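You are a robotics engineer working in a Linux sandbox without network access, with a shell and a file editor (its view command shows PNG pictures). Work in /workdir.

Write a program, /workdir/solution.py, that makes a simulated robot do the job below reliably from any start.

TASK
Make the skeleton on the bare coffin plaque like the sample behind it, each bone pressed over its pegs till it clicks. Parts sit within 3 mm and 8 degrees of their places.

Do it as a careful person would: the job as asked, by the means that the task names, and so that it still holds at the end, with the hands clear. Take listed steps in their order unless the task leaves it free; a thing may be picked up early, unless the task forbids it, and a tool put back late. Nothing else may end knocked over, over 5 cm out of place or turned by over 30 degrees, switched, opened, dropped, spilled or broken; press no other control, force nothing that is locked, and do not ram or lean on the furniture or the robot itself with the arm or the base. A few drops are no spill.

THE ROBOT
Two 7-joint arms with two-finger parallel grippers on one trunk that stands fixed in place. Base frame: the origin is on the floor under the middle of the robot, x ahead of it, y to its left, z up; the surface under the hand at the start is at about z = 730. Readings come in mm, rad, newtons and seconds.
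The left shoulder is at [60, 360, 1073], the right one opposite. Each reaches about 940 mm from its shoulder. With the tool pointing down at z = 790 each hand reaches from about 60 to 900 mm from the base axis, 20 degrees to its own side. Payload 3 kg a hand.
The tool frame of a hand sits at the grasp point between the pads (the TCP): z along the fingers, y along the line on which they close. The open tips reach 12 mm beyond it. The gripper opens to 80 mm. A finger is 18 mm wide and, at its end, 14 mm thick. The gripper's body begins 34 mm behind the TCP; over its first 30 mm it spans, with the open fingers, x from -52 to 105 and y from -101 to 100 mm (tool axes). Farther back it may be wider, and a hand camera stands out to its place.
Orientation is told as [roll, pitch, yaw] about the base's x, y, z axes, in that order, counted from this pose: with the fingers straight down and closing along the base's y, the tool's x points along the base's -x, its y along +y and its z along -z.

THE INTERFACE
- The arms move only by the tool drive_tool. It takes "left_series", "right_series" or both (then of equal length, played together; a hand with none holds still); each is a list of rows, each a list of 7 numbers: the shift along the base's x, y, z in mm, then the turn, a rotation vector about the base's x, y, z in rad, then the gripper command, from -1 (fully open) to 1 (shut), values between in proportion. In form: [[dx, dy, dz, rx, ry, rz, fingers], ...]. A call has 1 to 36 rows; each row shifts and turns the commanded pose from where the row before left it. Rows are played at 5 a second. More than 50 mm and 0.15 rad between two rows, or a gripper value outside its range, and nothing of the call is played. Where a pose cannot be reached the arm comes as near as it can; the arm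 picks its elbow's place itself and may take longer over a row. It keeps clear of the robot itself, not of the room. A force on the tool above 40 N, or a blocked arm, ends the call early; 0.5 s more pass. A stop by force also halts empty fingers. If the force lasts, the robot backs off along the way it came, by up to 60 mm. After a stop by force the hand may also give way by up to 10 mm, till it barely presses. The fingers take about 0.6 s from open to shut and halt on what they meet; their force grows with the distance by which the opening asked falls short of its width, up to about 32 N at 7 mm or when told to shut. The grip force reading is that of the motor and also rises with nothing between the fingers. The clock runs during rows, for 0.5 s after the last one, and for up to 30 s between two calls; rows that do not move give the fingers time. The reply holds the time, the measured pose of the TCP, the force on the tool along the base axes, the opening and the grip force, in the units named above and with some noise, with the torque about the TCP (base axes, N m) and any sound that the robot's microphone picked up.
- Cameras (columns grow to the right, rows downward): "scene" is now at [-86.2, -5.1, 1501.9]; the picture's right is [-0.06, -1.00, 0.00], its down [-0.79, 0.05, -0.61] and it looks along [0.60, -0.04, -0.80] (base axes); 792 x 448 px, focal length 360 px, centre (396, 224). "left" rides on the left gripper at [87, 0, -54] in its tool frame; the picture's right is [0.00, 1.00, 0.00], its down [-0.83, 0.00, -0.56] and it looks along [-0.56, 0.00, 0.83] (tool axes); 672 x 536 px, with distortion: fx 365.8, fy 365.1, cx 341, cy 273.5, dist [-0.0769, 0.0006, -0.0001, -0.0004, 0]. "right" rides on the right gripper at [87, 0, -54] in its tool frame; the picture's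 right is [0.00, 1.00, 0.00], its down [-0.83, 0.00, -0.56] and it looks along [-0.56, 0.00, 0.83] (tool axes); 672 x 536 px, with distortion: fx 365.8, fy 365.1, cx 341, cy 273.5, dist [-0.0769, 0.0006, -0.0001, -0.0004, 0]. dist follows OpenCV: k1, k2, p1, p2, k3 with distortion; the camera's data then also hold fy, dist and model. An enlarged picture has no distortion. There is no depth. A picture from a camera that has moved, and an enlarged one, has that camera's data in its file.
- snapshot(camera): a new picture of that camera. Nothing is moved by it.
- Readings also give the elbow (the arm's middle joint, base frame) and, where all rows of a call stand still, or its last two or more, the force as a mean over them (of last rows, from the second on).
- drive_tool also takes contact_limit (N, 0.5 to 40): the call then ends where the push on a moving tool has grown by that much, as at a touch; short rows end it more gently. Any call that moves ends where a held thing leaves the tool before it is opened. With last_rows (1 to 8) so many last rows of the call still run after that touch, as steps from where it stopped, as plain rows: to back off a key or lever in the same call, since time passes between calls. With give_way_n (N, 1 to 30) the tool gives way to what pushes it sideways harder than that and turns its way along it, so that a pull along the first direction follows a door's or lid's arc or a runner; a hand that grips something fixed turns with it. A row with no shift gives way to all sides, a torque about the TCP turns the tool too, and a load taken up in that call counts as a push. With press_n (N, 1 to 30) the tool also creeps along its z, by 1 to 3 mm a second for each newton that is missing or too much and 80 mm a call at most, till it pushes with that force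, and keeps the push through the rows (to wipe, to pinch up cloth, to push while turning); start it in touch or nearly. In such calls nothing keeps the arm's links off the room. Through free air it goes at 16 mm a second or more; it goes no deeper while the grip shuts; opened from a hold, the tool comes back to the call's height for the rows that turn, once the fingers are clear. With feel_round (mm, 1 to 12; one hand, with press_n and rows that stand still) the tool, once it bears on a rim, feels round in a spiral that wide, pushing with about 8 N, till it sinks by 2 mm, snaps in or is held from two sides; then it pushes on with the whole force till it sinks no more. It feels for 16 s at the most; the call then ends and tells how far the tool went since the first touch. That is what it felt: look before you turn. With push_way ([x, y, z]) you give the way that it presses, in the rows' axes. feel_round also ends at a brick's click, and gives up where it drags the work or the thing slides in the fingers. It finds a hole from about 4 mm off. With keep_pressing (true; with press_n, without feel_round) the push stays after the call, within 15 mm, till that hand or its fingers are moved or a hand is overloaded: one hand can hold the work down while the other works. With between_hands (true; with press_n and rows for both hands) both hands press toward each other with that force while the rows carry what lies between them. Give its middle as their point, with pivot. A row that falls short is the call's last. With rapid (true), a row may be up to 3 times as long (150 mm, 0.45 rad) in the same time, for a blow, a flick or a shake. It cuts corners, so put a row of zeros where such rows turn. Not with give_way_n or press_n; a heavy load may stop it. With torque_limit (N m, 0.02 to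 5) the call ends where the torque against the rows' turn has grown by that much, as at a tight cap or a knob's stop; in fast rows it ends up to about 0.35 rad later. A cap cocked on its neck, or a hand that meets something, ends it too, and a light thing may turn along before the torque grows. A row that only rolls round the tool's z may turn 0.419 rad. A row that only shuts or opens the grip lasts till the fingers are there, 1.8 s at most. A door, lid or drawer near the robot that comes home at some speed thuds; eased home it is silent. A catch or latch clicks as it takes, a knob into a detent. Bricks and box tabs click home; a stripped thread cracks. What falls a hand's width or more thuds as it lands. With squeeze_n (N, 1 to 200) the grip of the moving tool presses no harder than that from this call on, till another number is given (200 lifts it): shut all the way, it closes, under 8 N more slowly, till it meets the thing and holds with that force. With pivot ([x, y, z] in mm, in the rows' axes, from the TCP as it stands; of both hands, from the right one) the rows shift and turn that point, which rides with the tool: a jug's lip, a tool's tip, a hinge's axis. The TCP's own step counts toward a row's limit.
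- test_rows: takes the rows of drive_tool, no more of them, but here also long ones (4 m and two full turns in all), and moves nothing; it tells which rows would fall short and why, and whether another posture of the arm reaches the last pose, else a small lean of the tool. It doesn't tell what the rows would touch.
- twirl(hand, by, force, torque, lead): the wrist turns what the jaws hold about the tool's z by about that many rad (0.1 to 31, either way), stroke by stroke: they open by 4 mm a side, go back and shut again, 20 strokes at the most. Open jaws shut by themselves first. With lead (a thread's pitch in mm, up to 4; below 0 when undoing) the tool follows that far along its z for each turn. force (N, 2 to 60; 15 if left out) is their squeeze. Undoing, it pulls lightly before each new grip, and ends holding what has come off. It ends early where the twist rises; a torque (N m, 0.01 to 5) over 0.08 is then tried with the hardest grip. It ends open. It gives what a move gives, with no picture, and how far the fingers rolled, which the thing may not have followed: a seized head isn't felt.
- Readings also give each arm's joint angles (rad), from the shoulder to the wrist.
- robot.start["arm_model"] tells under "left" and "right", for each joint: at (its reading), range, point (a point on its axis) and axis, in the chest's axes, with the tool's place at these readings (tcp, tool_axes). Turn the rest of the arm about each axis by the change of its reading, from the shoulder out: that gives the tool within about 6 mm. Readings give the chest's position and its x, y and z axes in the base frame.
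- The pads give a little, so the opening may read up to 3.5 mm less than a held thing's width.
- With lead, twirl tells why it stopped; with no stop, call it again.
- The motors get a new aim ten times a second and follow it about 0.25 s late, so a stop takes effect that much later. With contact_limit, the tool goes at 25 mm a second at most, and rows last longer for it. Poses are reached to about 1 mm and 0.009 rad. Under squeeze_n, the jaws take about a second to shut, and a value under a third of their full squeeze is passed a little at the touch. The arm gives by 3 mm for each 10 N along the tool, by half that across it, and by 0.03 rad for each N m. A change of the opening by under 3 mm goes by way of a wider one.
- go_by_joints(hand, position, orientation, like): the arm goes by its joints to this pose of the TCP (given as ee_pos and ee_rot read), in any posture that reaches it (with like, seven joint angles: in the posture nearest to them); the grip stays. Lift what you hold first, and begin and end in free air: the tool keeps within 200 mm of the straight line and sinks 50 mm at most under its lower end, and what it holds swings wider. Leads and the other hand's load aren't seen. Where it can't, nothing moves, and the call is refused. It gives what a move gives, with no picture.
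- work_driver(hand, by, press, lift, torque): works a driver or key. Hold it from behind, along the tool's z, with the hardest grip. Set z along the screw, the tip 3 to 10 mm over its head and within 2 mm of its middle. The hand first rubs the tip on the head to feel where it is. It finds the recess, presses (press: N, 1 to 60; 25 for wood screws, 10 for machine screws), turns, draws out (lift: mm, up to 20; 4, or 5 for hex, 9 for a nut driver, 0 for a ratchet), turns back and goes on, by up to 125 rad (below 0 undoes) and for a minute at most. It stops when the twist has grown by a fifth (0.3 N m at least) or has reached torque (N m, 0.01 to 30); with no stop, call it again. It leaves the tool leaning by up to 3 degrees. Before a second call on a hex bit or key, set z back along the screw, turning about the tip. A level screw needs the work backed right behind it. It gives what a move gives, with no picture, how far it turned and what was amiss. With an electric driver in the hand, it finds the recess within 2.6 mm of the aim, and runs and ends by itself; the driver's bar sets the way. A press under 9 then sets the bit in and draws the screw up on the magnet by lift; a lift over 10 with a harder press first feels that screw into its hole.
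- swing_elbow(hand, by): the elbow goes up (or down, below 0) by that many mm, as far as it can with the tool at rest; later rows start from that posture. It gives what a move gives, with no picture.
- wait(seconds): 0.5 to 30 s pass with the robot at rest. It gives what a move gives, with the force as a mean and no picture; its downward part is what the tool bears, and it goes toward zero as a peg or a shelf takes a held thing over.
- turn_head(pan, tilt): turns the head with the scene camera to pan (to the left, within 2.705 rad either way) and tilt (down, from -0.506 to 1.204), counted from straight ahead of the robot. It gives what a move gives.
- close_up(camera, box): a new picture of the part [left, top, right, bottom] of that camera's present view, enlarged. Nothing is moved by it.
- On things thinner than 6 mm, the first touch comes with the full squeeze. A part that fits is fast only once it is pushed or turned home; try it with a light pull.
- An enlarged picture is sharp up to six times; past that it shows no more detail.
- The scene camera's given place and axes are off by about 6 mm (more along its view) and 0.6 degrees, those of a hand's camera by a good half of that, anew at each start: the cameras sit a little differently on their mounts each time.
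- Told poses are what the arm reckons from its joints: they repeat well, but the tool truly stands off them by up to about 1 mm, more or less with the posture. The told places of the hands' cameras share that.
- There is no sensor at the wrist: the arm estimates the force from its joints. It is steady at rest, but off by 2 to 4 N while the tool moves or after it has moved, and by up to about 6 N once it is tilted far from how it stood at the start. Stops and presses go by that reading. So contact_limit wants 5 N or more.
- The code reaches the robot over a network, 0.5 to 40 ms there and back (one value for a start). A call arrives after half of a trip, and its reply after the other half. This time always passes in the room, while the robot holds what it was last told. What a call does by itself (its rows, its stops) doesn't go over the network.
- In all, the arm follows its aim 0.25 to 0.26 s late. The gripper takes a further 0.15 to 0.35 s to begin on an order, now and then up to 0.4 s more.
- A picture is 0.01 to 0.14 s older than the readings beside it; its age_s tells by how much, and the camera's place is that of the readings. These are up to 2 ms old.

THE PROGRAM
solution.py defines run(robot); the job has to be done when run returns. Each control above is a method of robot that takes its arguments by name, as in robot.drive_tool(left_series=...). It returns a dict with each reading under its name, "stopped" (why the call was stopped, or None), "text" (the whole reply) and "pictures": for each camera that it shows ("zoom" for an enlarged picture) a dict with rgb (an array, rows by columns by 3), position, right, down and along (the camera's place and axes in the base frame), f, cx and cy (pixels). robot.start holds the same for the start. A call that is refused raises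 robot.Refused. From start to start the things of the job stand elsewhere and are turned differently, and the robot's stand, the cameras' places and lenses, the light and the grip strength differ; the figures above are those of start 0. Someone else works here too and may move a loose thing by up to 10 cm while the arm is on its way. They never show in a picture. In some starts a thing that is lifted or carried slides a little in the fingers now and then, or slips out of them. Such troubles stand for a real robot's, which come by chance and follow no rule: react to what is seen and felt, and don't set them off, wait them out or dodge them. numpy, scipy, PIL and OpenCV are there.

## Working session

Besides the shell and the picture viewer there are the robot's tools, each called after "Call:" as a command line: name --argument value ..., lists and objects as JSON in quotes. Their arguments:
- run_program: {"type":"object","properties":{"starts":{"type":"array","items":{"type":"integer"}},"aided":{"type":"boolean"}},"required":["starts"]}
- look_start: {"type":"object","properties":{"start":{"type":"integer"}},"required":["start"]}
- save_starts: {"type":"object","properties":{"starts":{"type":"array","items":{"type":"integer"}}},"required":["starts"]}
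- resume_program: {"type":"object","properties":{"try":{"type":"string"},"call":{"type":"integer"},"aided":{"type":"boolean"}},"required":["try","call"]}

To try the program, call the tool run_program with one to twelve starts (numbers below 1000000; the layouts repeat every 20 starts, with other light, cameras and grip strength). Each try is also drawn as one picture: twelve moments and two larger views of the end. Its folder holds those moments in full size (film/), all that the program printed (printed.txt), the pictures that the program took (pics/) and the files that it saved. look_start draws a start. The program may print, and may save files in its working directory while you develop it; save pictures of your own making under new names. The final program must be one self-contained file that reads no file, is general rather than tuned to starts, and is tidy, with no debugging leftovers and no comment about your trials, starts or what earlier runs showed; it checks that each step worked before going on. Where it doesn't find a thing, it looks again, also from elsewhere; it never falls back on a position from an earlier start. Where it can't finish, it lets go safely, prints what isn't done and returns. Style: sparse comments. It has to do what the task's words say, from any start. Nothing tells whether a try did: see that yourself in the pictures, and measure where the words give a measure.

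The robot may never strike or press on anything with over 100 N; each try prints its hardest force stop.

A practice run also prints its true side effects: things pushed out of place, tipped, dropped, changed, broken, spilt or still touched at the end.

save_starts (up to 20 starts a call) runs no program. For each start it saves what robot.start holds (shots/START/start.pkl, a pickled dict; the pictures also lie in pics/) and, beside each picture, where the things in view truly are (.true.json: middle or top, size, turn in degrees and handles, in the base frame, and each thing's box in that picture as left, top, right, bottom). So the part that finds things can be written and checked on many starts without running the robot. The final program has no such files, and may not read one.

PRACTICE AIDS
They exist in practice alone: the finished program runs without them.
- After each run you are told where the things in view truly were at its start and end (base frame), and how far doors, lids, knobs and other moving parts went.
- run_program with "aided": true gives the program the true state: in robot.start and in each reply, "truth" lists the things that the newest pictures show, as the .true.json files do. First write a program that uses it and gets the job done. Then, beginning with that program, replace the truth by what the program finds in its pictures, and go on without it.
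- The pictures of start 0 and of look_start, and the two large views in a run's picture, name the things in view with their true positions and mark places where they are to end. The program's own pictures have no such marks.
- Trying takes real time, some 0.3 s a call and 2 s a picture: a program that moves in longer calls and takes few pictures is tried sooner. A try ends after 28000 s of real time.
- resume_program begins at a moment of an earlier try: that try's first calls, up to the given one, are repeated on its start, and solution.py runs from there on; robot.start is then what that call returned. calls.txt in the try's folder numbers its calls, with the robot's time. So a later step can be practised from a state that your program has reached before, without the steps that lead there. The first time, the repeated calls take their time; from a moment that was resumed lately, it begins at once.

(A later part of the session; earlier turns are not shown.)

```bash
cd /workdir; sed -n 1,340p dev/p3.py
```

```text
# ---------------------------------------------------------------- the job

SURE = 0.7


class GiveUp(Exception):
    pass


class Bone:
    """A loose bone. flat: it lies face up on the mat or the table, clear of other things."""

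    def __init__(self, kind, pose, score=1.0, flat=True):
        self.kind, self.pose, self.score, self.flat = kind, pose, score, flat


# hold: the hand in the bone's frame. goal: the bone's pose on the mat, or its turn on the seat.
Plan = namedtuple('Plan', 'cost key arm hold width opening goal to_seat')


class Job:
    def __init__(self, robot):
        self.link = Link(robot)
        self.arms = [Arm(self.link, 'left'), Arm(self.link, 'right')]
        self.ground = Ground()
        self.plaque = None
        self.bones, self.filled, self.unclicked = [], [], []
        self.held, self.grip_gap = None, 0.0
        self.lost, self.dropped = None, set()

    # ---- getting about

    def route(self, arm, start, goal, opening):
        """Paths from start to goal with their costs, the best first."""
        points = hand_points(opening)
        if self.held:
            points = np.vstack([points, apply(self.held.pose, self.held.kind.corners[::7])])
        stride = 30 if self.held else 40
        top = max(start[2, 3], goal[2, 3])
        middle = (start[:3, 3] + goal[:3, 3]) / 2
        inward = unit((arm.rest[:3, 3] - middle) * [1, 0.3, 0])
        ways = []
        for lift, back in product((0, 50, 130), (0, 80, 180)):
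            via = [shifted(p, *(inward * back + [0, 0, (top + lift - p[2, 3]) * (lift > 0)])) for p in (start, goal)]
            raised = [shifted(p, z=v[2, 3] - p[2, 3]) for p, v in zip((start, goal), via)]
            stops = [start, raised[0], *via, raised[1], goal]
            for extra_turns in (0, 1, -1):
                path = []
                for i, (a, b) in enumerate(zip(stops, stops[1:])):
                    if i == 2 or not np.allclose(a, b):
                        path += interpolate(a, b, stride, extra_turns * (i == 2))
                cost, last = arm.posture(np.array([start] + path))
                if np.abs(np.diff(last)).max() < 2:
                    depth = self.ground.overlap(np.array(path), points).max()
                    ways.append((cost[1:].max() + 10 * depth + 0.1 * len(path) + 0.03 * lift * bool(self.held), path))
        return sorted(ways, key=lambda way: way[0])

    def travel(self, arm, goal):
        for other in self.arms:
            if other is not arm and apart(other.pose, other.rest) > 30:
                self.park(other)
        self.ground.furnish(self.plaque, self.filled, self.bones)
        for cost, path in self.route(arm, arm.pose, goal, arm.gap if self.held else arm.opening)[:6]:
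            if cost < NEVER and arm.can_follow(path):
                return arm.follow(path) and np.linalg.norm(arm.pose[:3, 3] - goal[:3, 3]) < 8
        return False

    def park(self, arm):
        self.ground.furnish(self.plaque, self.filled, self.bones)
        ways = self.route(arm, arm.pose, arm.rest, arm.opening)
        path = next((path for _, path in ways[:6] if arm.can_follow(path)), None)
        if path is None or not arm.follow(path):
            arm.rise(max(arm.rest[2, 3] - arm.pose[2, 3], 10))
            with suppress(self.link.robot.Refused):
                arm.read(self.link.call('go_by_joints', hand=arm.name, position=arm.rest[:3, 3].tolist(),
                                        orientation=[0, 0, 0]))

    def look(self, arm, target, distance, turn=0.0, leans=(30, 20, 10, 0, -10), zoom=1.0):
        """A picture of target from as near to above as the arm can get, or None."""
        self.ground.furnish(self.plaque, self.filled, self.bones)
        bearing = arm.bearing(target)
        options = list(product(range(len(leans)), range(0, 301, 25)))
        poses = np.array([shifted(viewpoint(target, distance, bearing + turn * DEG * arm.side, leans[i] * DEG),
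                                  -back * np.cos(bearing), -back * np.sin(bearing)) for i, back in options])
        costs = arm.posture(poses)[0] + 10 * self.ground.overlap(poses, hand_points(80)) + np.dot(options, [0.6, 0.02])
        arm.opening = 0 if self.held else 80
        if any(self.travel(arm, poses[i]) for i in np.argsort(costs)[:3]):
            return arm.picture(zoom)
        return None

    def nearer_arm(self, point):
        return min(self.arms, key=lambda arm: np.linalg.norm(arm.shoulder[:2] - point[:2]))

    # ---- finding things

    def find_plaque(self):
        for arm in self.arms:
            arm.move(arm.rest, 40)
        for arm, (x, y, turn, lean) in product(self.arms, [(400, 80, 0, 0), (450, 200, 0, -15), (350, 0, 0, 20)]):
            arm.move(frame((x, y * arm.side, TABLE + 290), turn, lean * DEG), 40)
            fit = self.search_plaque(arm.picture(), frame((650, 0, self.ground.level + PLATE)), 400)
            if fit:
                self.plaque = frame(fit.pose[:3, 3] * [1, 1, 0] + [0, 0, self.ground.level + PLATE], heading(fit.pose))
                return arm
            arm.move(arm.rest, 40)
        raise GiveUp('the plaque was not found')

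    def search_plaque(self, picture, near, half, spread=(10, 10, 5, 0.5, 0.5, 4)):
        match, pose = match_border(picture, near, (half, half), np.arange(-180, 180, 4) * DEG)
        fit = Fit([picture], Plaque(self.filled), pose, spread, 8)
        return fit if match > 0.15 and fit.score > 0.3 else None

    def find_sample(self, arm):
        middle = apply(self.plaque, [300, 0, 143])
        for distance, turn in ((440, 0), (500, 15), (500, -15)):
            arm.move(viewpoint(middle, distance, turn * DEG, -30 * DEG), 40)
            picture = arm.picture(1.3)
            match, pose = max((match_border(picture, frame(middle + [x, 0, 0], pitch=-SAMPLE_RISE), (6, 150), [0])
                               for x in range(-120, 121, 8)), key=lambda found: found[0])
            if match > 0.15:
                self.ground.add_sample(frame((*pose[:2, 3], self.ground.level)))
                return
        raise GiveUp('the sample was not found')

    def touch(self, arm, point, limit):
        """Lowers the shut fingers on point until they bear on something; the height of that, or None."""
        self.ground.furnish(self.plaque, self.filled, self.bones)
        options = list(product(range(0, 360, 30), (0, 12, -12, 24, -24)))
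        poses = np.array([tips_at(point, yaw * DEG, lean * DEG) for yaw, lean in options])
        costs = arm.posture(poses)[0] + 10 * self.ground.overlap(shifted(poses, z=3), hand_points(0)) + [
            0.1 * abs(lean) + abs(wrap(yaw * DEG - heading(arm.pose))) for yaw, lean in options]
        arm.opening = 0
        for pose in poses[np.argsort(costs)[:4]]:
            if self.travel(arm, shifted(pose, z=35)):
                met = not (arm.move(shifted(pose, z=9), 4, 0, contact_limit=limit)
                           and arm.move(shifted(pose, z=-9), 1.5, contact_limit=limit))
                height = apply(arm.pose, [[9, 0, -12], [-9, 0, -12]])[:, 2].min()
                arm.rise(35)
                return height if met else None
        return None

    def calibrate(self, arm):
        """Finds how the camera sits on its mount, from views of the plaque at several turns of the hand
        and from a touch on its face."""
        marks = np.vstack([CORNERS] + [apply(seat.pose, at_height(seat.kind.holes, PEG)) for seat in SEATS])
        for _ in range(3):
            views = []
            for turn, lean, distance in ((-160, 20, 260), (-80, 28, 260), (0, 33, 270), (60, 28, 260), (0, 5, 230)):
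                picture = self.look(arm, apply(self.plaque, [-30, 0, 0]), distance, turn, (lean,), 1.15)
                fit = picture and self.search_plaque(picture, self.plaque, 130, (10, 10, 10, 1, 1, 4))
                if fit:
                    seen = marks[picture.shows(apply(fit.pose, marks))]
                    views.append((picture.told, seen, apply(inverse(picture.camera) @ fit.pose, seen)))
                    self.plaque = frame((*fit.pose[:2, 3], self.plaque[2, 3]), heading(fit.pose))
            if len(views) < 4:
                continue
            mount, plaque, miss = fit_mount(views, self.plaque, 3.0)
            if miss < 1.2:
                self.plaque, self.ground.level = plaque, plaque[2, 3] - PLATE
                face = self.touch(arm, apply(plaque, [-22.5, 0, 0]), 6)
                if face is not None and abs(face - plaque[2, 3]) < 5:
                    arm.mount, self.plaque, _ = fit_mount(views, shifted(plaque, z=face - plaque[2, 3]), 0.01)
                    self.ground.level = face - PLATE
                    return
        raise GiveUp(f'the {arm.name} camera could not be calibrated')

    def laid(self, pose):
        """The pose laid flat on the mat, or on the table if it is beside the mat."""
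        on_mat = self.ground.mat[self.ground.cells(pose[:3, 3])] or pose[2, 3] > self.ground.level - 0.7 * BOARD
        return frame((*pose[:2, 3], self.ground.level - BOARD * (not on_mat)), heading(pose))

    def lies_clear(self, bone):
        points = apply(bone.pose, bone.kind.body)
        return not (within_border(apply(inverse(self.plaque), points), 5).any() or any(
            other.kind.contains(apply(inverse(other.pose), points), 10).mean() > 0.05
            for other in self.bones if other is not bone))

    def lose(self, bone):
        self.bones = [other for other in self.bones if other is not bone]
        self.lost = bone

    def note_bones(self, picture, middle, half):
        """Enters the bones that the picture shows lying flat around middle, off the plaque."""
        for kind, fit in detect_bones(picture, KINDS, middle, half, self.ground.level):
            at_sample = np.abs(apply(inverse(self.ground.sample), fit.pose[:3, 3])[:2]).max() < 105
            if at_sample or within_border(apply(inverse(self.plaque), fit.pose[None, :3, 3]), 5).any():
                continue
            pose = Fit([picture], kind, self.laid(fit.pose), (8, 8, .1, .1, .1, 5), 5).pose
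            same = [bone for bone in self.bones if apart(bone.pose, pose) < 20]
            if all(fit.score > bone.score for bone in same):
                self.bones = [bone for bone in self.bones if bone not in same] + [Bone(kind, pose, fit.score)]

    def scan(self, arm, target, distance, turn=0.0, zoom=1.2):
        picture = self.look(arm, target, distance, turn, zoom=zoom)
        if picture:
            self.note_bones(picture, target, distance * 0.8)
        return picture

    def survey(self, first):
        pictures = []
        for arm in sorted(self.arms, key=lambda arm: arm is not first):
            self.calibrate(arm)
            for x, y, distance, zoom in ((-80, 250, 290, 1.15), (120, 250, 290, 1.15), (20, 430, 370, 1.0)):
                pictures.append(self.scan(arm, apply(self.plaque, [x, y * arm.side, 0]), distance, zoom=zoom))
        self.ground.survey([picture for picture in pictures if picture], self.plaque, self.bones)

    def stray_map(self, picture):
        """For each pixel: 1 where it shows bone that isn't accounted for, 0 on known bones, -1 off any."""
        self.ground.furnish(self.plaque, self.filled, self.bones)
        spots = self.ground.free_spots(10, 12)
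        spots = spots[picture.shows(spots)][None]
        if not spots.size:
            return np.zeros(picture.rgb.shape[:2], np.float32)
        tone, orange = (image - np.median(picture.warp(image, spots)) for image in picture.channels.values())
        signs = np.where(orange < 0.6, np.clip(tone / 0.2 - 1.3, -1, 1), -1).astype(np.float32)
        signs = cv2.morphologyEx(cv2.morphologyEx(signs, cv2.MORPH_OPEN, disc(2)), cv2.MORPH_CLOSE, disc(3))
        known = [(seat.kind, self.plaque @ seat.pose) for seat in self.filled]
        known += [(bone.kind, bone.pose) for bone in self.bones if bone.score > SURE]
        covered = np.zeros(signs.shape, np.uint8)
        for (kind, pose), z in product(known, np.linspace(0, THICK, 5)):
            outline = picture.project(apply(pose, at_height(kind.rim + kind.rim_normals, z)))
            cv2.fillPoly(covered, [np.clip(outline, -9999, 9999).astype(np.int32)], 1)
        outlines = cv2.findContours(np.uint8((signs > 0) > covered), cv2.RETR_EXTERNAL, cv2.CHAIN_APPROX_NONE)[0]
        enclosed = cv2.drawContours(np.zeros_like(covered), outlines, -1, 1, -1)
        return np.where(covered, 0, np.where(enclosed & (signs < 0), 0.4, signs)).astype(np.float32)

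    def strays(self, picture, near):
        """Places on the mat or the plaque where the picture shows bone that isn't accounted for."""
        points = at_height(lattice(*[np.arange(-180, 181)] * 2) + near[:2], self.ground.level + 14)
        open_mat = cv2.erode(self.ground.mat & (self.ground.fixed < self.ground.level + 1), disc(8))
        stray = (picture.warp(self.stray_map(picture), points) > 0.5) & picture.shows(points)
        stray = cv2.morphologyEx(stray & open_mat[self.ground.cells(points)], cv2.MORPH_OPEN, disc(1))
        count, labels = cv2.connectedComponents(cv2.dilate(stray, disc(6)))
        patches = sorted((points[(labels == i) & (stray > 0)] for i in range(1, count)), key=len, reverse=True)
        return [patch.mean(0) for patch in patches[:3] if len(patch) > 40]

    def examine(self, kind, place, expected=UP):
        """Finds how a bone lies at this place, whichever way up, from several sides."""
        arm = self.nearer_arm(place)
        pictures = [self.look(arm, place, 190, turn, leans, 1.5) for turn, leans in (
            (0, (30, 20, 10)), (55, (0, 10, -10)), (-55, (0, 10, -10)), (-160, (5, 15, 25)))]
        pictures = [picture for picture in pictures if picture]
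        if len(pictures) < 2:
            return False
        grid = lattice(np.arange(-66, 67, 1.5), np.arange(-66, 67, 1.5), np.arange(-19.5, 60, 1.5)) + place
        rows = grid.reshape(len(grid), -1, 3)
        volume = np.mean([p.warp(self.stray_map(p), rows) * p.shows(rows) for p in pictures], 0).reshape(grid.shape[:3])
        self.ground.furnish(self.plaque, self.filled, [])
        volume[grid[..., 2] < np.minimum(self.ground.heights[self.ground.cells(grid)], self.plaque[2, 3]) - 3] = -1
        fits = [Fit(pictures, kind, marked_side_up(pictures, kind, pose), (3, 3, 3, 8, 8, 8), 3)
                for pose in fill_volume(kind, grid, volume, np.array([p.eye for p in pictures]))]
        fit = max(fits, key=lambda fit: fit.score, default=None)
        if fit is None or fit.score < 0.45:
            return False
        bone = Bone(kind, marked_side_up(pictures, kind, fit.pose, expected))
        self.bones = [other for other in self.bones if other.score > SURE or apart(other.pose, bone.pose) > 25]
        bone.flat = tilt(bone.pose) < 5 * DEG and bone.pose[2, 3] < self.ground.level + 3 and self.lies_clear(bone)
        if bone.flat:
            bone.pose = self.laid(bone.pose)
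        self.bones.append(bone)
        return True

    def loose_bone(self, seat):
        """A loose bone for the seat, from its own side if there are two; looks about if one is missing."""
        needed = sum(other.kind is seat.kind and other not in self.filled for other in SEATS)
        spots = []
        if self.lost:
            place = at_height(apply(self.lost.pose, seat.kind.middle), self.ground.level + THICK)
            spots += [(place, 240, 0), (place, 300, -60)]
            if tilt(self.lost.pose) > 45 * DEG:
                self.examine(seat.kind, place, self.lost.pose[:3, 2])
            self.lost = None
        spots += [(apply(self.plaque, [x, y, 0]), 260, turn) for turn in (0, -50)
                  for y in (0, 220, -220, 400, -400) for x in (-110, 90)]
        tried = []
        while True:
            known = [bone for bone in self.bones if bone.kind is seat.kind]
            if len(known) >= needed or (known and len(spots) < 18):
                side = self.plaque @ seat.pose @ frame((0, 5 * seat.pose[1, 3], 0))
                return min(known, key=lambda bone: apart(bone.pose, side) + NEVER * bone.flat)
            if not spots:
                return None
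            target, distance, turn = spots.pop(0)
            picture = self.scan(self.nearer_arm(target), target, distance, turn)
            for place in self.strays(picture, target) if picture else []:
                missing = sum(bone.kind is seat.kind and bone.score > SURE for bone in self.bones) < needed
                if missing and sum(np.linalg.norm(place - old) < 15 for old in tried) < 2:
                    tried.append(place)
                    self.examine(seat.kind, place)

    def track_plaque(self, picture, covered=None):
        fit = Fit([picture], Plaque(self.filled, covered), self.flat_plaque(), (2, 2, 0.7, 0.3, 0.3, 1), 3.5)
        if fit.score < 0.4:
            return False
        self.plaque = fit.pose
        return True

    def refind_plaque(self, arm):
        for distance, turn in ((280, 0), (350, -50), (350, 40)):
            picture = self.look(arm, self.plaque[:3, 3], distance, turn)
            fit = picture and self.search_plaque(picture, self.flat_plaque(), 200, (10, 10, 0.7, 0.25, 0.25, 4))
            if fit:
                self.plaque = fit.pose
                return True
        return False

    def flat_plaque(self):
        return frame((*self.plaque[:2, 3], self.ground.level + PLATE), heading(self.plaque))

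    # ---- planning

    def effort(self, arm, poses, opening):
        return (np.maximum(arm.posture(poses)[0], arm.posture(shifted(poses, z=HOVER))[0])
                + 10 * self.ground.overlap(poses, hand_points(opening)))

    def pickups(self, bone, grips, leans, banned):
        """Ways to take the bone from where it lies, as plans without a goal."""
        for arm, grip, flip, (lean, dislike), room in product(self.arms, grips, (0, 1), leans.items(), (18, 8)):
            key, hold = (arm.name, grip, flip, lean), hold_pose(bone.pose, grip, flip, lean * DEG)
            x, y, z = apply(inverse(hold), bone.kind.corners).T
            width = grip.width if bone.flat else 2 * np.abs(y[(np.abs(x) < 9) & (z > -12)]).max(initial=grip.width / 2)
            opening = min(width + room, 80)
            askew = 1 - abs(frame(yaw=grip.turn * DEG, roll=grip.roll * DEG)[:3, 1] @ hold[:3, 1])
            cost = self.effort(arm, bone.pose @ hold, opening) + dislike + 2 * (room < 10) + 0.03 * abs(grip.turn)
            yield Plan(cost + 150 * askew + 15 * banned.count(key), key, arm, hold, width, opening, None, False)

    def rightings(self, bone, banned):
        """Ways to move a tumbled bone to a free spot, turned as far toward face up as one grip allows."""
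        leans = {-25: 1, -15: 0.5, 0: 0, 15: 0, 30: 0, 42: 1, 50: 2}
        options = []
        for plan in sorted(self.pickups(bone, bone.kind.grips, leans, banned), key=lambda plan: plan.cost)[:70]:
            tilts, rolls, heights = bone.kind.rests(plan.hold)
            for lean in [*leans, 56, 60]:
                hand = frame(pitch=lean * DEG)
                pose = hand @ inverse(plan.hold)
                drop = max(bone.kind.bottom(pose) - apply(hand, hand_points(plan.width))[:, 2].min() + 1, 0)
                pose = shifted(pose, *-at_height(apply(pose, bone.kind.middle), bone.kind.bottom(pose) - drop))
                outcome = 0.3 * max(tilts[lean - 4], tilts[lean + 4]) + 0.15 * rolls[lean] + 0.3 * heights[lean]
```

```bash
cd /workdir; sed -n 340,670p dev/p3.py; cat dev/dbg.py
```

```text
                outcome = 0.3 * max(tilts[lean - 4], tilts[lean + 4]) + 0.15 * rolls[lean] + 0.3 * heights[lean]
                options.append((plan.cost + drop + outcome, plan, pose))
        spots = self.ground.free_spots(60)
        spots = spots[np.argsort(np.linalg.norm(spots - bone.pose[:3, 3], axis=1))[:60:3]]
        spots = np.array([frame(spot, turn * DEG) for spot in spots for turn in range(0, 360, 30)]).reshape(-1, 4, 4)
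        plans = []
        for cost, plan, pose in sorted(options, key=lambda option: option[0])[:40 * bool(len(spots))]:
            hands, grasp = spots @ pose @ plan.hold, bone.pose @ plan.hold
            costs = self.effort(plan.arm, hands, plan.width + 12) - dot(hands[:, :3, 1], grasp[:3, 1])
            costs += 0.005 * np.linalg.norm(hands[:, :3, 3] - grasp[:3, 3], axis=1)
            plans.append(plan._replace(cost=cost + costs.min(), goal=spots[costs.argmin()] @ pose))
        return sorted(plans, key=lambda plan: plan.cost)

    def plans(self, bone, seat, banned, detours):
        """The bone goes straight to its seat, or by way of a free spot from which it can be taken well."""
        self.ground.furnish(self.plaque, self.filled, [other for other in self.bones if other is not bone])
        if not bone.flat:
            return self.rightings(bone, banned)
        direct, placings = [], []
        for plan in self.pickups(bone, bone.kind.seat_grips, {30: 0, 22: 1.5, 15: 3.5, 37: 2}, banned):
            for turn in [np.eye(4), frame(yaw=np.pi)][:1 + bone.kind.reversible]:
                cost = self.effort(plan.arm, self.flat_plaque() @ seat.pose @ turn @ plan.hold, plan.width + 6)
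                direct.append(plan._replace(cost=plan.cost + cost, goal=turn, to_seat=True))
                placings.append((cost + abs(plan.key[3] - 30) / 5 + 15 * banned.count(plan.key), plan))
        direct.sort(key=lambda plan: plan.cost)
        if direct[0].cost < 5:
            return direct
        spots = np.array([frame(spot, turn * DEG) for spot in self.ground.free_spots()
                          for turn in range(0, 360, 30)]).reshape(-1, 4, 4)
        onward = np.full(len(spots), NEVER)
        for cost, plan in sorted(placings, key=lambda item: item[0])[:12:2]:
            onward = np.minimum(onward, cost + self.effort(plan.arm, spots @ plan.hold, plan.width + 18))
        onward += 0.003 * np.linalg.norm(spots[:, :2, 3] - (self.plaque @ seat.pose)[:2, 3], axis=1)
        leans = {15: 0, 0: 0.5, 30: 0.5, -10: 2, 38: 2, 45: 4}
        fetches = []
        for plan in sorted(self.pickups(bone, bone.kind.grips, leans, banned), key=lambda plan: plan.cost)[:10]:
            costs = onward + self.effort(plan.arm, spots @ plan.hold, plan.width + 12)
            costs += 0.004 * np.linalg.norm(spots[:, :2, 3] - bone.pose[:2, 3], axis=1)
            costs += 0.5 * np.arccos(np.clip(dot(spots[:, :3, 0], bone.pose[:3, 0]), -1, 1))
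            if len(costs):
                fetches.append(plan._replace(cost=plan.cost + costs.min() + 5 + 4 * detours, goal=spots[costs.argmin()]))
        return sorted(direct + fetches, key=lambda plan: plan.cost)

    def landing(self, plan, seat):
        return self.plaque @ seat.pose @ plan.goal if plan.to_seat else plan.goal

    def carried(self, kind, pose, hold):
        """The hand's pose that holds a bone at carrying height over this pose."""
        return shifted(pose @ hold, z=max(self.ground.level + CARRY - kind.bottom(pose), 18))

    def rehearse(self, plan, bone, seat):
        """Whether the arm, now over the bone, can follow the rest of the plan."""
        ends = [bone.pose, self.landing(plan, seat)]
        ways = self.route(plan.arm, *[self.carried(bone.kind, end, plan.hold) for end in ends], plan.width)
        return any(cost < NEVER and plan.arm.can_follow([ends[0] @ plan.hold] + path + [ends[1] @ plan.hold])
                   for cost, path in ways[:3])

    # ---- handling

    def sight(self, arm, bone):
        """Measures the bone from close by; tells whether it still lies where and how it was known to."""
        picture, kind, before = arm.picture(1.5), bone.kind, bone.pose
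        if not bone.flat:
            if Fit([picture], kind, before, (1, 1, 1, 2, 2, 2), 2).score > 0.3:
                return True
            self.lose(bone)
            return False
        found = [fit for _, fit in detect_bones(picture, [kind], before[:2, 3], 110, before[2, 3])
                 if all(apart(other.pose, fit.pose) > 15 for other in self.bones if other is not bone)
                 and all(apart(self.plaque @ seat.pose, fit.pose) > 12 for seat in self.filled)]
        if not found:
            self.lose(bone)
            return False
        pose = min(found, key=lambda fit: apart(fit.pose, before)).pose
        if kind.reversible and pose[:2, 0] @ before[:2, 0] < 0:
            pose = pose @ frame(yaw=np.pi)
        fit = Fit([picture], kind, self.laid(pose), (3, 3, .05, .05, .05, 3), 2.5)
        bone.pose = marked_side_up([picture], kind, fit.pose)
        if fit.score < 0.55 or tilt(bone.pose) > 5 * DEG or not self.lies_clear(bone):
            bone.flat, bone.score = False, 0.0
            self.examine(kind, apply(bone.pose, kind.middle))
            return False
        change = untwist(inverse(before) @ bone.pose)
        return np.linalg.norm(change[:3]) < 7 and np.linalg.norm(change[3:]) < 7 * DEG

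    def view_held(self, arm, picture, spread):
        """Fits the held bone in the picture; tells whether it is seen between the fingers."""
        kind, guess = self.held.kind, arm.pose @ self.held.pose
        fit = Fit([picture], kind, guess, spread, 2.5)
        if fit.score < 0.6:
            guesses = [arm.pose @ frame(pitch=pitch * DEG) @ self.held.pose @ frame((x, 0, z), yaw * DEG)
                       for x, z, pitch, yaw in [(0, 0, 0, 0), (4, 0, 0, 0), (-4, 0, 0, 0), (0, -4, 0, 0), (0, 0, 12, 0),
                                                (0, 0, -12, 0), (0, 0, 0, 10), (0, 0, 0, -10)]]
            fits = [Fit([picture], kind, guess, (4, 2, 3, 3, 10, 8), 3) for guess in guesses]
            fit = max([fit] + [other for other in fits if other.score > fit.score + 0.08], key=lambda fit: fit.score)
        if fit.score > 0.4:
            self.held.pose = inverse(arm.pose) @ fit.pose
        return fit.score > 0.4

    def pick(self, plan, bone):
        arm, grasp = plan.arm, bone.pose @ plan.hold
        if arm.move(shifted(grasp, z=16), 15, 0) and arm.move(grasp, 4, contact_limit=9):
            arm.grasp(plan.width)
            self.held, self.grip_gap = Bone(bone.kind, inverse(arm.pose) @ bone.pose, flat=bone.flat), arm.gap
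            gripped = -4 < arm.gap - plan.width < 5 if bone.flat else arm.gap > 5
            if gripped and (not bone.flat or self.view_held(arm, arm.picture(1.3, 536), (2, 2, .2, .4, .4, 4))):
                self.bones.remove(bone)
                return arm.move(self.carried(bone.kind, bone.pose, inverse(self.held.pose)), 10) or self.abort(arm, plan.width)
            self.held = None
            arm.set_fingers(plan.opening)
        arm.move(shifted(grasp, z=HOVER), 15)
        return False

    def holding(self, arm):
        return self.held is not None and arm.gap > 0.6 * self.grip_gap

    def let_go(self, arm, opening):
        """Opens the fingers and draws back. A bone that wasn't left lying flat has to be found anew."""
        bone = Bone(self.held.kind, arm.pose @ self.held.pose)
        if self.held.flat and tilt(bone.pose) < 8 * DEG and bone.pose[2, 3] < self.ground.level + 4:
            self.bones.append(Bone(bone.kind, self.laid(bone.pose)))
        else:
            self.lose(bone)
        self.held = None
        arm.set_fingers(opening)
        arm.rise(HOVER)

    def abort(self, arm, width):
        """After a mishap on the way: puts the bone down on the mat, or notes that it is lost."""
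        if self.holding(arm):
            self.ground.furnish(self.plaque, self.filled, self.bones)
            now = arm.pose @ self.held.pose
            below = at_height(now[:3, 3], self.held.kind.bottom(now))
            spots = np.array([shifted(now, *(spot - below)) for spot in self.ground.free_spots()]).reshape(-1, 4, 4)
            costs = self.effort(arm, spots @ inverse(self.held.pose), width + 12)
            for i in np.argsort(costs + 0.02 * np.linalg.norm(spots[:, :2, 3] - now[:2, 3], axis=1))[:4]:
                if self.holding(arm) and self.put_down(arm, spots[i], width):
                    return False
        if self.holding(arm):
            height = self.held.kind.bottom(arm.pose @ self.held.pose) - self.ground.level
            arm.move(shifted(arm.pose, z=-height), 3, contact_limit=6)
        self.dropped.add(self.held.kind)
        self.let_go(arm, width + 8)
        return False

    def put_down(self, arm, spot, width):
        if not self.travel(arm, self.carried(self.held.kind, spot, inverse(self.held.pose))) or not self.holding(arm):
            return False
        if self.held.flat:
            self.view_held(arm, arm.picture(1.3, 536), (1, 1, 1, 1, 3, 2))
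        release = spot @ inverse(self.held.pose)
        arm.move(shifted(release, z=12), 10, 0)
        arm.move(shifted(release, z=-0.5), 3, contact_limit=7)
        self.let_go(arm, width + 12)
        return True

    def aim(self, plan, seat):
        """The hand's pose that seats the held bone, from one picture of both; None if either isn't seen."""
        arm = plan.arm
        picture = arm.picture(1.15, 536)
        if self.holding(arm) and self.view_held(arm, picture, (1, 1, .4, .5, 1, 2)) and self.track_plaque(picture, seat):
            return self.landing(plan, seat) @ inverse(self.held.pose)
        return None

    def press_on(self, plan, seat):
        """Brings the held bone over its pegs and presses it home, or else puts it aside."""
        arm, clicks = plan.arm, self.link.clicks
        for attempt in range(5):
            over = self.carried(seat.kind, self.landing(plan, seat), inverse(self.held.pose))
            if not (self.travel(arm, over) and self.holding(arm)):
                break
            goal = self.aim(plan, seat)
            if goal is not None:
                arm.move(shifted(goal, z=PEG + 4.5), 5)
                goal = self.aim(plan, seat)
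            if goal is None:
                arm.rise(max(over[2, 3] - arm.pose[2, 3], 1))
                if not self.holding(arm) or not self.refind_plaque(arm):
                    break
                continue
            arm.move(shifted(goal, z=PEG + 2), 2)
            arm.move(shifted(goal, z=3), 1.5, 3)
            if arm.pose[2, 3] - goal[2, 3] > 5.5 and attempt >= 1:
                arm.follow([arm.pose], 2, press_n=10, push_way=[0, 0, -1], feel_round=3)
            if arm.pose[2, 3] - goal[2, 3] <= 5.5 or self.link.clicks > clicks:
                self.push_home(arm, goal, seat, plan.width, clicks)
                return
            arm.rise(18)
        self.abort(arm, plan.width)

    def push_home(self, arm, goal, seat, width, clicks):
        if self.link.clicks == clicks:
            arm.move(shifted(arm.pose, z=min(goal[2, 3] - arm.pose[2, 3], 0) - 2), 1.5, 2)
        for _ in range(3):
            if self.link.clicks == clicks and arm.force[2] < 12:
                arm.move(shifted(arm.pose, z=-1.5), 1, 2)
        if arm.force[2] > 12:
            arm.move(shifted(arm.pose, z=(arm.force[2] - 8) / 4), 3, 0)
        self.let_go(arm, width + 6)
        picture = arm.picture(1.3)
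        self.track_plaque(picture, seat)
        if self.link.clicks > clicks or self.sits(picture, seat):
            self.accept(arm, seat, self.link.clicks > clicks)

    def accept(self, arm, seat, clicked):
        """Enters a bone that is on its pegs. One without marks that has been dropped and won't click
        lies face down, and has to come off again."""
        self.filled.append(seat)
        self.lost = None
        if not clicked:
            self.unclicked.append(seat)
            self.push_in(arm, seat)
        if seat in self.unclicked and seat.kind in self.dropped and not len(seat.kind.ink):
            self.filled.remove(seat)
            self.unclicked.remove(seat)
            self.bones.append(Bone(seat.kind, self.flat_plaque() @ seat.pose @ REVERSE, flat=False))

    def push_in(self, arm, seat):
        """Pushes a bone that is on its pegs the last of the way with the fingertips."""
        for x, limit in ((0, 8), (0.7, 12), (-0.7, 12)):
            clicks = self.link.clicks
            self.touch(arm, apply(self.plaque @ seat.pose, at_height(x * seat.kind.holes[0], THICK)), limit)
            if self.link.clicks > clicks and seat in self.unclicked:
                self.unclicked.remove(seat)
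            if seat not in self.unclicked:
                return

    def sits(self, picture, seat):
        place = self.plaque @ seat.pose
        fit = Fit([picture], seat.kind, place, (2, 2, 2, 1, 1, 3), 2.5)
        miss = untwist(inverse(place) @ fit.pose)
        return fit.score > 0.55 and np.hypot(*miss[:2]) < 2 and miss[2] < 3 and abs(miss[5]) < 4 * DEG

    def fell_into_place(self, bone):
        """Takes a tumbled bone that lies on its pegs as set, and pushes it home."""
        for seat in SEATS:
            miss = inverse(self.plaque @ seat.pose) @ bone.pose
            square = min(abs(miss[0, 0]) if seat.kind.reversible else miss[0, 0], miss[2, 2]) > np.cos(7 * DEG)
            on_pegs = square and np.hypot(*miss[:2, 3]) < 2 and miss[2, 3] < 5
            if on_pegs and seat.kind is bone.kind and seat not in self.filled:
                self.bones.remove(bone)
                clicked = self.link.clicks > len(self.filled) - len(self.unclicked)
                self.accept(self.nearer_arm(bone.pose[:3, 3]), seat, clicked)
                return True
        return False

    def fill(self, seat):
        banned, detours, self.lost = [], 0, None
        for _ in range(25):
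            bone = None if seat in self.filled else self.loose_bone(seat)
            if bone is None:
                return
            if self.fell_into_place(bone):
                continue
            plans = self.plans(bone, seat, banned, detours)
            if not plans or plans[0].cost >= NEVER:
                return
            plan, arm = plans[0], plans[0].arm
            arm.opening = plan.opening
            if not self.travel(arm, shifted(bone.pose @ plan.hold, z=HOVER)):
                banned.append(plan.key)
            elif not self.sight(arm, bone):
                continue
            elif not self.rehearse(plan, bone, seat):
                banned.append(plan.key)
            elif not self.pick(plan, bone):
                if bone in self.bones and self.sight(arm, bone):
                    banned.append(plan.key)
            elif plan.to_seat:
                self.press_on(plan, seat)
            elif self.put_down(arm, plan.goal, plan.width):
                detours += bone.flat
            else:
                self.abort(arm, plan.width)

    def inspect(self):
        """Looks the finished skeleton over, and strikes out the seats whose bones aren't in place."""
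        good = set()
        for x, turn in ((-80, 0), (70, 0), (-80, -50), (70, -50)):
            target = apply(self.plaque, [x, 0, 0])
            picture = self.look(self.nearer_arm(target), target, 220, turn, zoom=1.25)
            if picture and self.track_plaque(picture):
                good |= {seat for seat in self.filled if self.sits(picture, seat)}
            if good >= set(self.filled):
                break
        self.filled = [seat for seat in self.filled if seat in good]

    def prepare(self):
        first = self.find_plaque()
        self.find_sample(first)
        self.survey(first)

    def assemble(self):
        for _ in range(2):
            for seat in SEATS:
                self.fill(seat)
            self.inspect()
            for seat in sorted(self.filled, key=lambda seat: seat not in self.unclicked):
                if seat in self.unclicked or self.link.clicks < len(self.filled) - len(self.unclicked):
                    self.push_in(self.nearer_arm(apply(self.plaque, seat.pose[:3, 3])), seat)
            if len(self.filled) == len(SEATS):
                return

    def finish(self):
        for arm in self.arms:
            if self.held and arm.opening == 0 and self.holding(arm):
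                self.abort(arm, self.grip_gap)
            if self.plaque is not None and apart(arm.pose, arm.rest) > 30:
                self.park(arm)
        missing = [seat.name for seat in SEATS if seat not in self.filled]
        if missing:
            print('Not done, missing from the plaque: ' + ', '.join(missing))
        if self.link.clicks < len(self.filled):
            print('Not done, not heard to click: ' + (', '.join(seat.name for seat in self.unclicked) or 'a bone'))
        elif not missing:
            print('All bones clicked home and were seen in place.')


def run(robot):
    job = Job(robot)
    try:
        job.prepare()
        job.assemble()
    except (GiveUp, robot.Refused) as reason:
        print('Stopped:', reason)
    job.finish()


# ======== debug hooks
import time as _t, pickle as _pk, traceback as _tb
np.set_printoptions(precision=2,suppress=True,linewidth=220)
_log=open('log.txt','w'); _S=dict(t=0,truth=[],n=0); _pics=[]
def _p(*a): print('%6.1f'%_S['t'],*a,file=_log,flush=True)
def _P6(T): x=untwist(T); x[3:]/=DEG; return x
def _wrap(cls,name,after):
    f=getattr(cls,name)
    def g(*a,**k):
        r=f(*a,**k); after(r,*a,**k); return r
    setattr(cls,name,g)
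def _read(r,self,reply):
    _S['t']=reply['time']; _S['q']=reply[self.name+'_joint angles']
    if reply.get('truth'): _S['truth']=reply['truth']
    if reply['stopped'] and 'as was asked' not in reply['stopped']: _p('   !!',self.name,reply['stopped'][:110],self.pose[:3,3],self.force,self.gap)
def _call(reply,self,control,**k):
    _S['calls']=_S.get('calls',0)+1
    if reply.get('truth'):
        _S['truth']=reply['truth']
    h=[l for l in reply['text'].split('\n') if l.startswith('heard')]
    if h: _p('   !!',control,h,'call',_S['calls'])
_wrap(Link,'call',_call)
_wrap(Arm,'read',_read)
def _pic(r,self,*a,**k):
    _pics.append(dict(told=r.told,mount=self.mount,hand=r.hand,gap=r.gap,f=r.f,centre=r.centre,t=_S['t'])); r.n=len(_pics)-1; _S['n']=r.n
_wrap(Arm,'picture',_pic)
_fi=Fit.__init__
def _fit(self,pictures,model,guess,spread,reach=3.0):
    _fi(self,pictures,model,guess,spread,reach); _S['fit']=self
    import inspect
    who=inspect.stack()[1].function
    if self.score<.6 and who=='view_held' and spread[4]==10 or who=='view_held' and spread[4]==10: return
    if who in('detect_bones','note_bones','view_held_'): return
    for _q in pictures: _pics[_q.n].setdefault('fits',[]).append((who,getattr(model,'name',None) or ([SEATS.index(s) for s in model.filled],model.covered and SEATS.index(model.covered)),guess,self.pose,self.score))
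    _p('      fit',who,getattr(model,'name','plaque'),'#%d'%pictures[0].n,'%.2f'%self.score,self.count,_P6(inverse(guess)@self.pose))
Fit.__init__=_fit
_wrap(Job,'calibrate',lambda r,s,arm:_p('calib',arm.name,_P6(arm.mount),_P6(s.plaque)))
_wrap(Job,'find_sample',lambda r,s,arm:_p('sample',s.ground.sample[:2,3]-s.plaque[:2,3]))
def _sv(r,s,f):
    _p('bones',[(b.kind.name[:4],np.round(b.pose[:3,3]).tolist()) for b in s.bones])
    s.ground.furnish(s.plaque,s.filled,s.bones); cv2.imwrite('ground.png',np.clip((s.ground.heights-720)*1.4,0,255).astype(np.uint8)[::-2,::-2])
_wrap(Job,'survey',_sv)
_wrap(Job,'plans',lambda r,s,b,seat,*a:r and _p('PLAN',seat.name,np.round(np.r_[b.pose[:3,3],heading(b.pose)/DEG]),'%.1f'%r[0].cost,(r[0].key[0],tuple(round(float(x)) for x in r[0].key[1][:4]))+r[0].key[2:],'' if b.flat else 'tilt %.0f->%.0f'%(tilt(b.pose)/DEG,tilt(r[0].goal)/DEG),'seat' if r[0].to_seat else np.round(np.r_[r[0].goal[:2,3],heading(r[0].goal)/DEG])))
_wrap(Job,'examine',lambda r,s,k,p,*a:_p('  EXAMINE',k.name,p,'#%d'%_S['n'],r and (np.round(apply(s.bones[-1].pose,k.middle)),'tilt %.0f'%(tilt(s.bones[-1].pose)/DEG),s.bones[-1].flat),[(t['centre'],t.get('tilt')) for t in _S['truth'] if t['name']==k.name and np.linalg.norm(np.array(t['centre'])-p)<45]))
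_wrap(Job,'strays',lambda r,s,pic,near:_p('  strays #%d'%pic.n,r))
_wrap(Job,'travel',lambda r,s,arm,g:r or _p('  travel FAILED',arm.name,_P6(g),_P6(arm.pose)))
_wrap(Arm,'can_follow',lambda r,s,p:r or _p('  cannot follow',s.name,_P6(p[-1])))
for _n in ('sight','rehearse','view_held','track_plaque','sits'): _wrap(Job,_n,lambda r,*a,_n=_n,**k:r or _p('  ',_n,'FALSE'))
_wrap(Job,'pick',lambda r,s,plan,b:_p('  pick',r,'gap',s.grip_gap,'of','%.1f'%plan.width))
_wrap(Job,'abort',lambda r,*a:_p('  ABORT'))
_wrap(Job,'scan',lambda r,s,arm,t,*a,**k:_p('  scan',arm.name,t,r is not None,len(s.bones)))
_wrap(Job,'press_on',lambda r,s,plan,seat:_p('  PRESSED',seat.name,seat in s.filled,s.link.clicks,len(s.filled)))
def _aim(r,s,plan,seat): _S['goal']=r
_wrap(Job,'aim',_aim)
def _mv(r,s,goal,stride=30,*a,**k):
    if stride<=2 and _S.get('goal') is not None: _p('     at',s.pose[:3,3]-_S['goal'][:3,3],_P6(inverse(_S['goal'])@s.pose)[3:],'F',s.force)
_wrap(Arm,'move',_mv)
_wrap(Job,'touch',lambda r,s,arm,p,l:_p('  touch',arm.name,p,r))
_states={}
def _dump(s):
    _states[_S['calls']]=dict(mounts=[a.mount for a in s.arms],open=[a.opening for a in s.arms],plaque=s.plaque,bones=[(KINDS.index(b.kind),b.pose,b.score) for b in s.bones],
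      dropped=[KINDS.index(k) for k in s.dropped],flat=[b.flat for b in s.bones],lost=s.lost and (KINDS.index(s.lost.kind),s.lost.pose),filled=[SEATS.index(x) for x in s.filled],unclicked=[SEATS.index(x) for x in s.unclicked],clicks=s.link.clicks)
    _states['ground']=dict(level=s.ground.level,fixed=s.ground.fixed.astype(np.float16),mat=s.ground.mat,sample=s.ground.sample)
_lb=Job.loose_bone
def _loose(s,*a):
    _dump(s); _p('-- call',_S['calls']); return _lb(s,*a)
Job.loose_bone=_loose
_run=run
def run(robot):
    t=_t.time()
    try: _run(robot)
    finally:
        import zlib; _pk.dump(_pics,open('pics.pkl','wb')); open('states.z','wb').write(zlib.compress(_pk.dumps(_states))); _p('END real %.0f s'%(_t.time()-t))
```

```bash
cd /workdir; ls; ls runs 2>/dev/null | tail; cat dev/brief.py dev/show.py dev/resid.py dev/ed.py; cat dev/x4.py
```

```text
dev
dev_bak1
pics
runs
shots
solution.py
start0
014_start8
015_start5
016_start5
017_start11
017_start12
017_start13
017_start14
017_start16
017_start17
017_start19
"""brief.py RUN... : the notable lines of a log"""
import sys,re,glob,numpy as np
for pat in sys.argv[1:]:
  for d in sorted(glob.glob('/workdir/runs/%s*'%pat)):
    try: L=open(d+'/log.txt').read().split('\n')
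    except Exception as e: print(d,e); continue
    print('==',d.split('/')[-1],open(d+'/printed.txt').read().strip()[-300:])
    last=''; out=[]
    for l in L:
        l=l.replace('np.','').replace('array','').replace('float64','')
        t=l[7:].strip(); keep=False
        if t.startswith('-- call'): last=t[3:]; continue
        if t.startswith('PLAN'):
            m=re.search(r'\] (-?[\d.]+) \(',t); keep=float(m.group(1))>4 or not t.endswith('seat'); l=l+' '+last
        elif t.startswith('fit'):
            m=re.search(r'fit (\w+) .*#\d+ ([\d.]+) (\d+) \[(.*)\]',t); v=np.array(m.group(4).split(),float); sc=float(m.group(2))
            if m.group(1)=='view_held': keep=sc<0.6 or np.abs(v[:3]).max()>2.5 or np.abs(v[3:]).max()>4
            elif m.group(1)=='track_plaque': keep=sc<0.45 or np.abs(v[:2]).max()>2.5
            elif m.group(1)=='sight': keep=sc<0.58
        elif t.startswith('PRESSED'): keep=' False ' not in t and t.split()[-1]!=t.split()[-2]
        elif t.startswith('pick'):
            w=t.split(); keep=w[1]!='True' or abs(float(w[3])-float(w[5])+.8)>1.5
        elif t.startswith('!!'): keep="['heard: snap']" not in t
        elif t.startswith('at '):
            v=np.array(re.findall(r'-?\d+\.?\d*',t),float); keep=v[8]>12 or 5.5<v[2]<8.6
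        elif t.startswith('touch'): keep=float(l[:6])>100
        elif t.startswith(('scan','strays')): keep=False
        elif t.startswith('bones'): l=l[:7]+'bones %d'%t.count("('"); keep=t.count("('")!=13
        elif t.startswith(('calib','sample','sits','ABORT')): keep=False
        else: keep=bool(t)
        if keep: out.append(re.sub(r' +',' ',l)[:190])
    if len(out)>50: out=out[:40]+['... %d more'%(len(out)-46)]+out[-6:]
    print('\n'.join(out))
"""show.py RUN n1 n2 ... : pictures with the fitted edges -> /tmp/show.png"""
import sys,glob,pickle,numpy as np,cv2,json
sys.path.insert(0,'/workdir/dev')
from sol import *
def load(run):
    d=glob.glob('/workdir/runs/%s*'%run)[0] if not run.startswith('/') else run
    d='/workdir/runs/'+run if glob.glob('/workdir/runs/'+run) else d
    return d,pickle.load(open(d+'/pics.pkl','rb')),sorted(glob.glob(d+'/pics/*_zoom.png'),key=lambda f:int(f.split('/')[-1].split('_')[0]))
class A: pass
def picture(P,F,n):
    p=P[n]; a=A(); a.mount,a.pose,a.gap=p['mount'],p['hand'],p['gap']
    rgb=cv2.imread(F[n])[...,::-1]; T=p['told']
    return Picture(dict(rgb=rgb,f=p['f'],cx=p['centre'][0],cy=p['centre'][1],right=T[:3,0],down=T[:3,1],along=T[:3,2],position=T[:3,3]),a)
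def model(m):
    if isinstance(m,str): return [k for k in KINDS if k.name==m][0]
    return Plaque([SEATS[i] for i in m[0]],None if m[1] is None else SEATS[m[1]])
if __name__=='__main__':
    d,P,F=load(sys.argv[1]); out=[]
    for n in map(int,sys.argv[2:]):
        pic=picture(P,F,n); im=cv2.imread(F[n]); best={}
        for who,m,g,pose,sc in P[n].get('fits',[]):
            k=(who,str(m))
            if k not in best or sc>best[k][2]: best[k]=(m,pose,sc)
        for m,pose,sc in best.values():
            for pts,_,_,_ in model(m).edges(apply(inverse(pose),pic.eye)):
                w=apply(pose,pts); w=w[pic.shows(w)]
                for u,v in pic.project(w): cv2.circle(im,(int(round(u*4)),int(round(v*4))),3,(0,0,255) if isinstance(m,str) else (0,255,0),-1,shift=2)
        cv2.putText(im,'#%d'%n,(5,22),0,.7,(0,255,255),2); out.append(cv2.resize(im,(672,536)))
    while len(out)%2 and len(out)>1: out.append(out[0]*0)
    im=np.vstack([np.hstack(out[i:i+2]) for i in range(0,len(out),2)])
    cv2.imwrite('/tmp/show.png',im)
import sys
from show import *
from collections import defaultdict
acc=defaultdict(list)
for run in sys.argv[1:]:
    d,P,F=load(run)
    for n,p in enumerate(P):
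        fs=[f for f in p.get('fits',[]) if f[0] in('sight','view_held') and f[4]>.6]
        if not fs: continue
        who,m,g,pose,sc=max(fs,key=lambda f:f[4]) if fs[0][0]=='view_held' else fs[-1]
        k=model(m); pic=picture(P,F,n)
        pose=Fit([pic],k,pose,(2,2,.3,.3,.3,2),1.5).pose
        eye=apply(inverse(pose),pic.eye); gr=k.edges(eye)
        pts,nr=(np.vstack([g[i] for g in gr]) for i in (0,1)); s=pic.shows(apply(pose,pts))
        _,off,cl,_=pic.find_edges(k,pose,1.2)
        acc[m].append(np.c_[pts[s],nr[s][:,:2],off,cl])
tiles=[]
for k in KINDS:
    a=np.vstack(acc[k.name]); im=np.full((440,320,3),255,np.uint8); S=5
    def px(p): return (int((160-p[1]*S)*4),int((200-p[0]*S)*4))
    keys=np.round(a[:,:3]*10).astype(int)
    for key in np.unique(keys,axis=0):
        b=a[(keys==key).all(1)&(a[:,6]>.5)]
        cv2.circle(im,px(key/10),2,(0,0,0),-1,shift=2)
        if len(b)<2: continue
        o=np.median(b[:,5]); col=(255,0,0) if key[2]<20 else (0,0,255)
        cv2.line(im,px(b[0]),px(b[0,:2]+b[0,3:5]*o*8),col,1,cv2.LINE_AA,shift=2)
    cv2.putText(im,k.name+' x8 n=%d'%len(acc[k.name]),(3,20),0,.5,(0,0,0),1); tiles.append(im)
cv2.imwrite('/tmp/show.png',np.vstack([np.hstack(tiles[:4]),np.hstack(tiles[4:])]))
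def sub(f,a,b):
    s=open(f).read(); assert s.count(a)==1,(f,a,s.count(a)); open(f,'w').write(s.replace(a,b))
def cut(f,a,b,new):
    s=open(f).read(); assert s.count(a)==1 and s.count(b)>=1,(f,a,b); i=s.index(a); j=s.index(b,i); open(f,'w').write(s[:i]+new+s[j:])

_tr=Job.travel; _done=set(); _R=[None]
def _travel(s,arm,goal):
    if s.held is None or not s.held.flat or len(s.filled) in _done: return _tr(s,arm,goal)
    if _R[0] is None: _R[0]=np.random.default_rng(int(abs(arm.pose[0,3]*100)))
    R=_R[0]; _done.add(len(s.filled))
    if R.random()>0.6: return _tr(s,arm,goal)
    s.ground.furnish(s.plaque,s.filled,s.bones)
    path=s.route(arm,arm.pose,goal,arm.gap)[0][1]
    path=path[:max(1,int(len(path)*min(1,R.uniform(.3,1.25))))]
    wild=R.random()<.45
    if wild:
        end=shifted(path[-1],z=35)@frame(pitch=R.uniform(-.9,.1),roll=R.choice([-1,1])*R.uniform(.3,.6))
        if s.ground.overlap(end,hand_points(80))==0: path+=interpolate(path[-1],end,30)
    arm.follow(path)
    arm.opening=min(arm.gap+R.uniform(2,12),80); arm.follow([arm.pose],3); arm.rise(15); arm.set_fingers(0)
    _p('DROP',s.held.kind.name,'wild' if wild else '',arm.pose[:3,3])
    return False
Job.travel=_travel
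```

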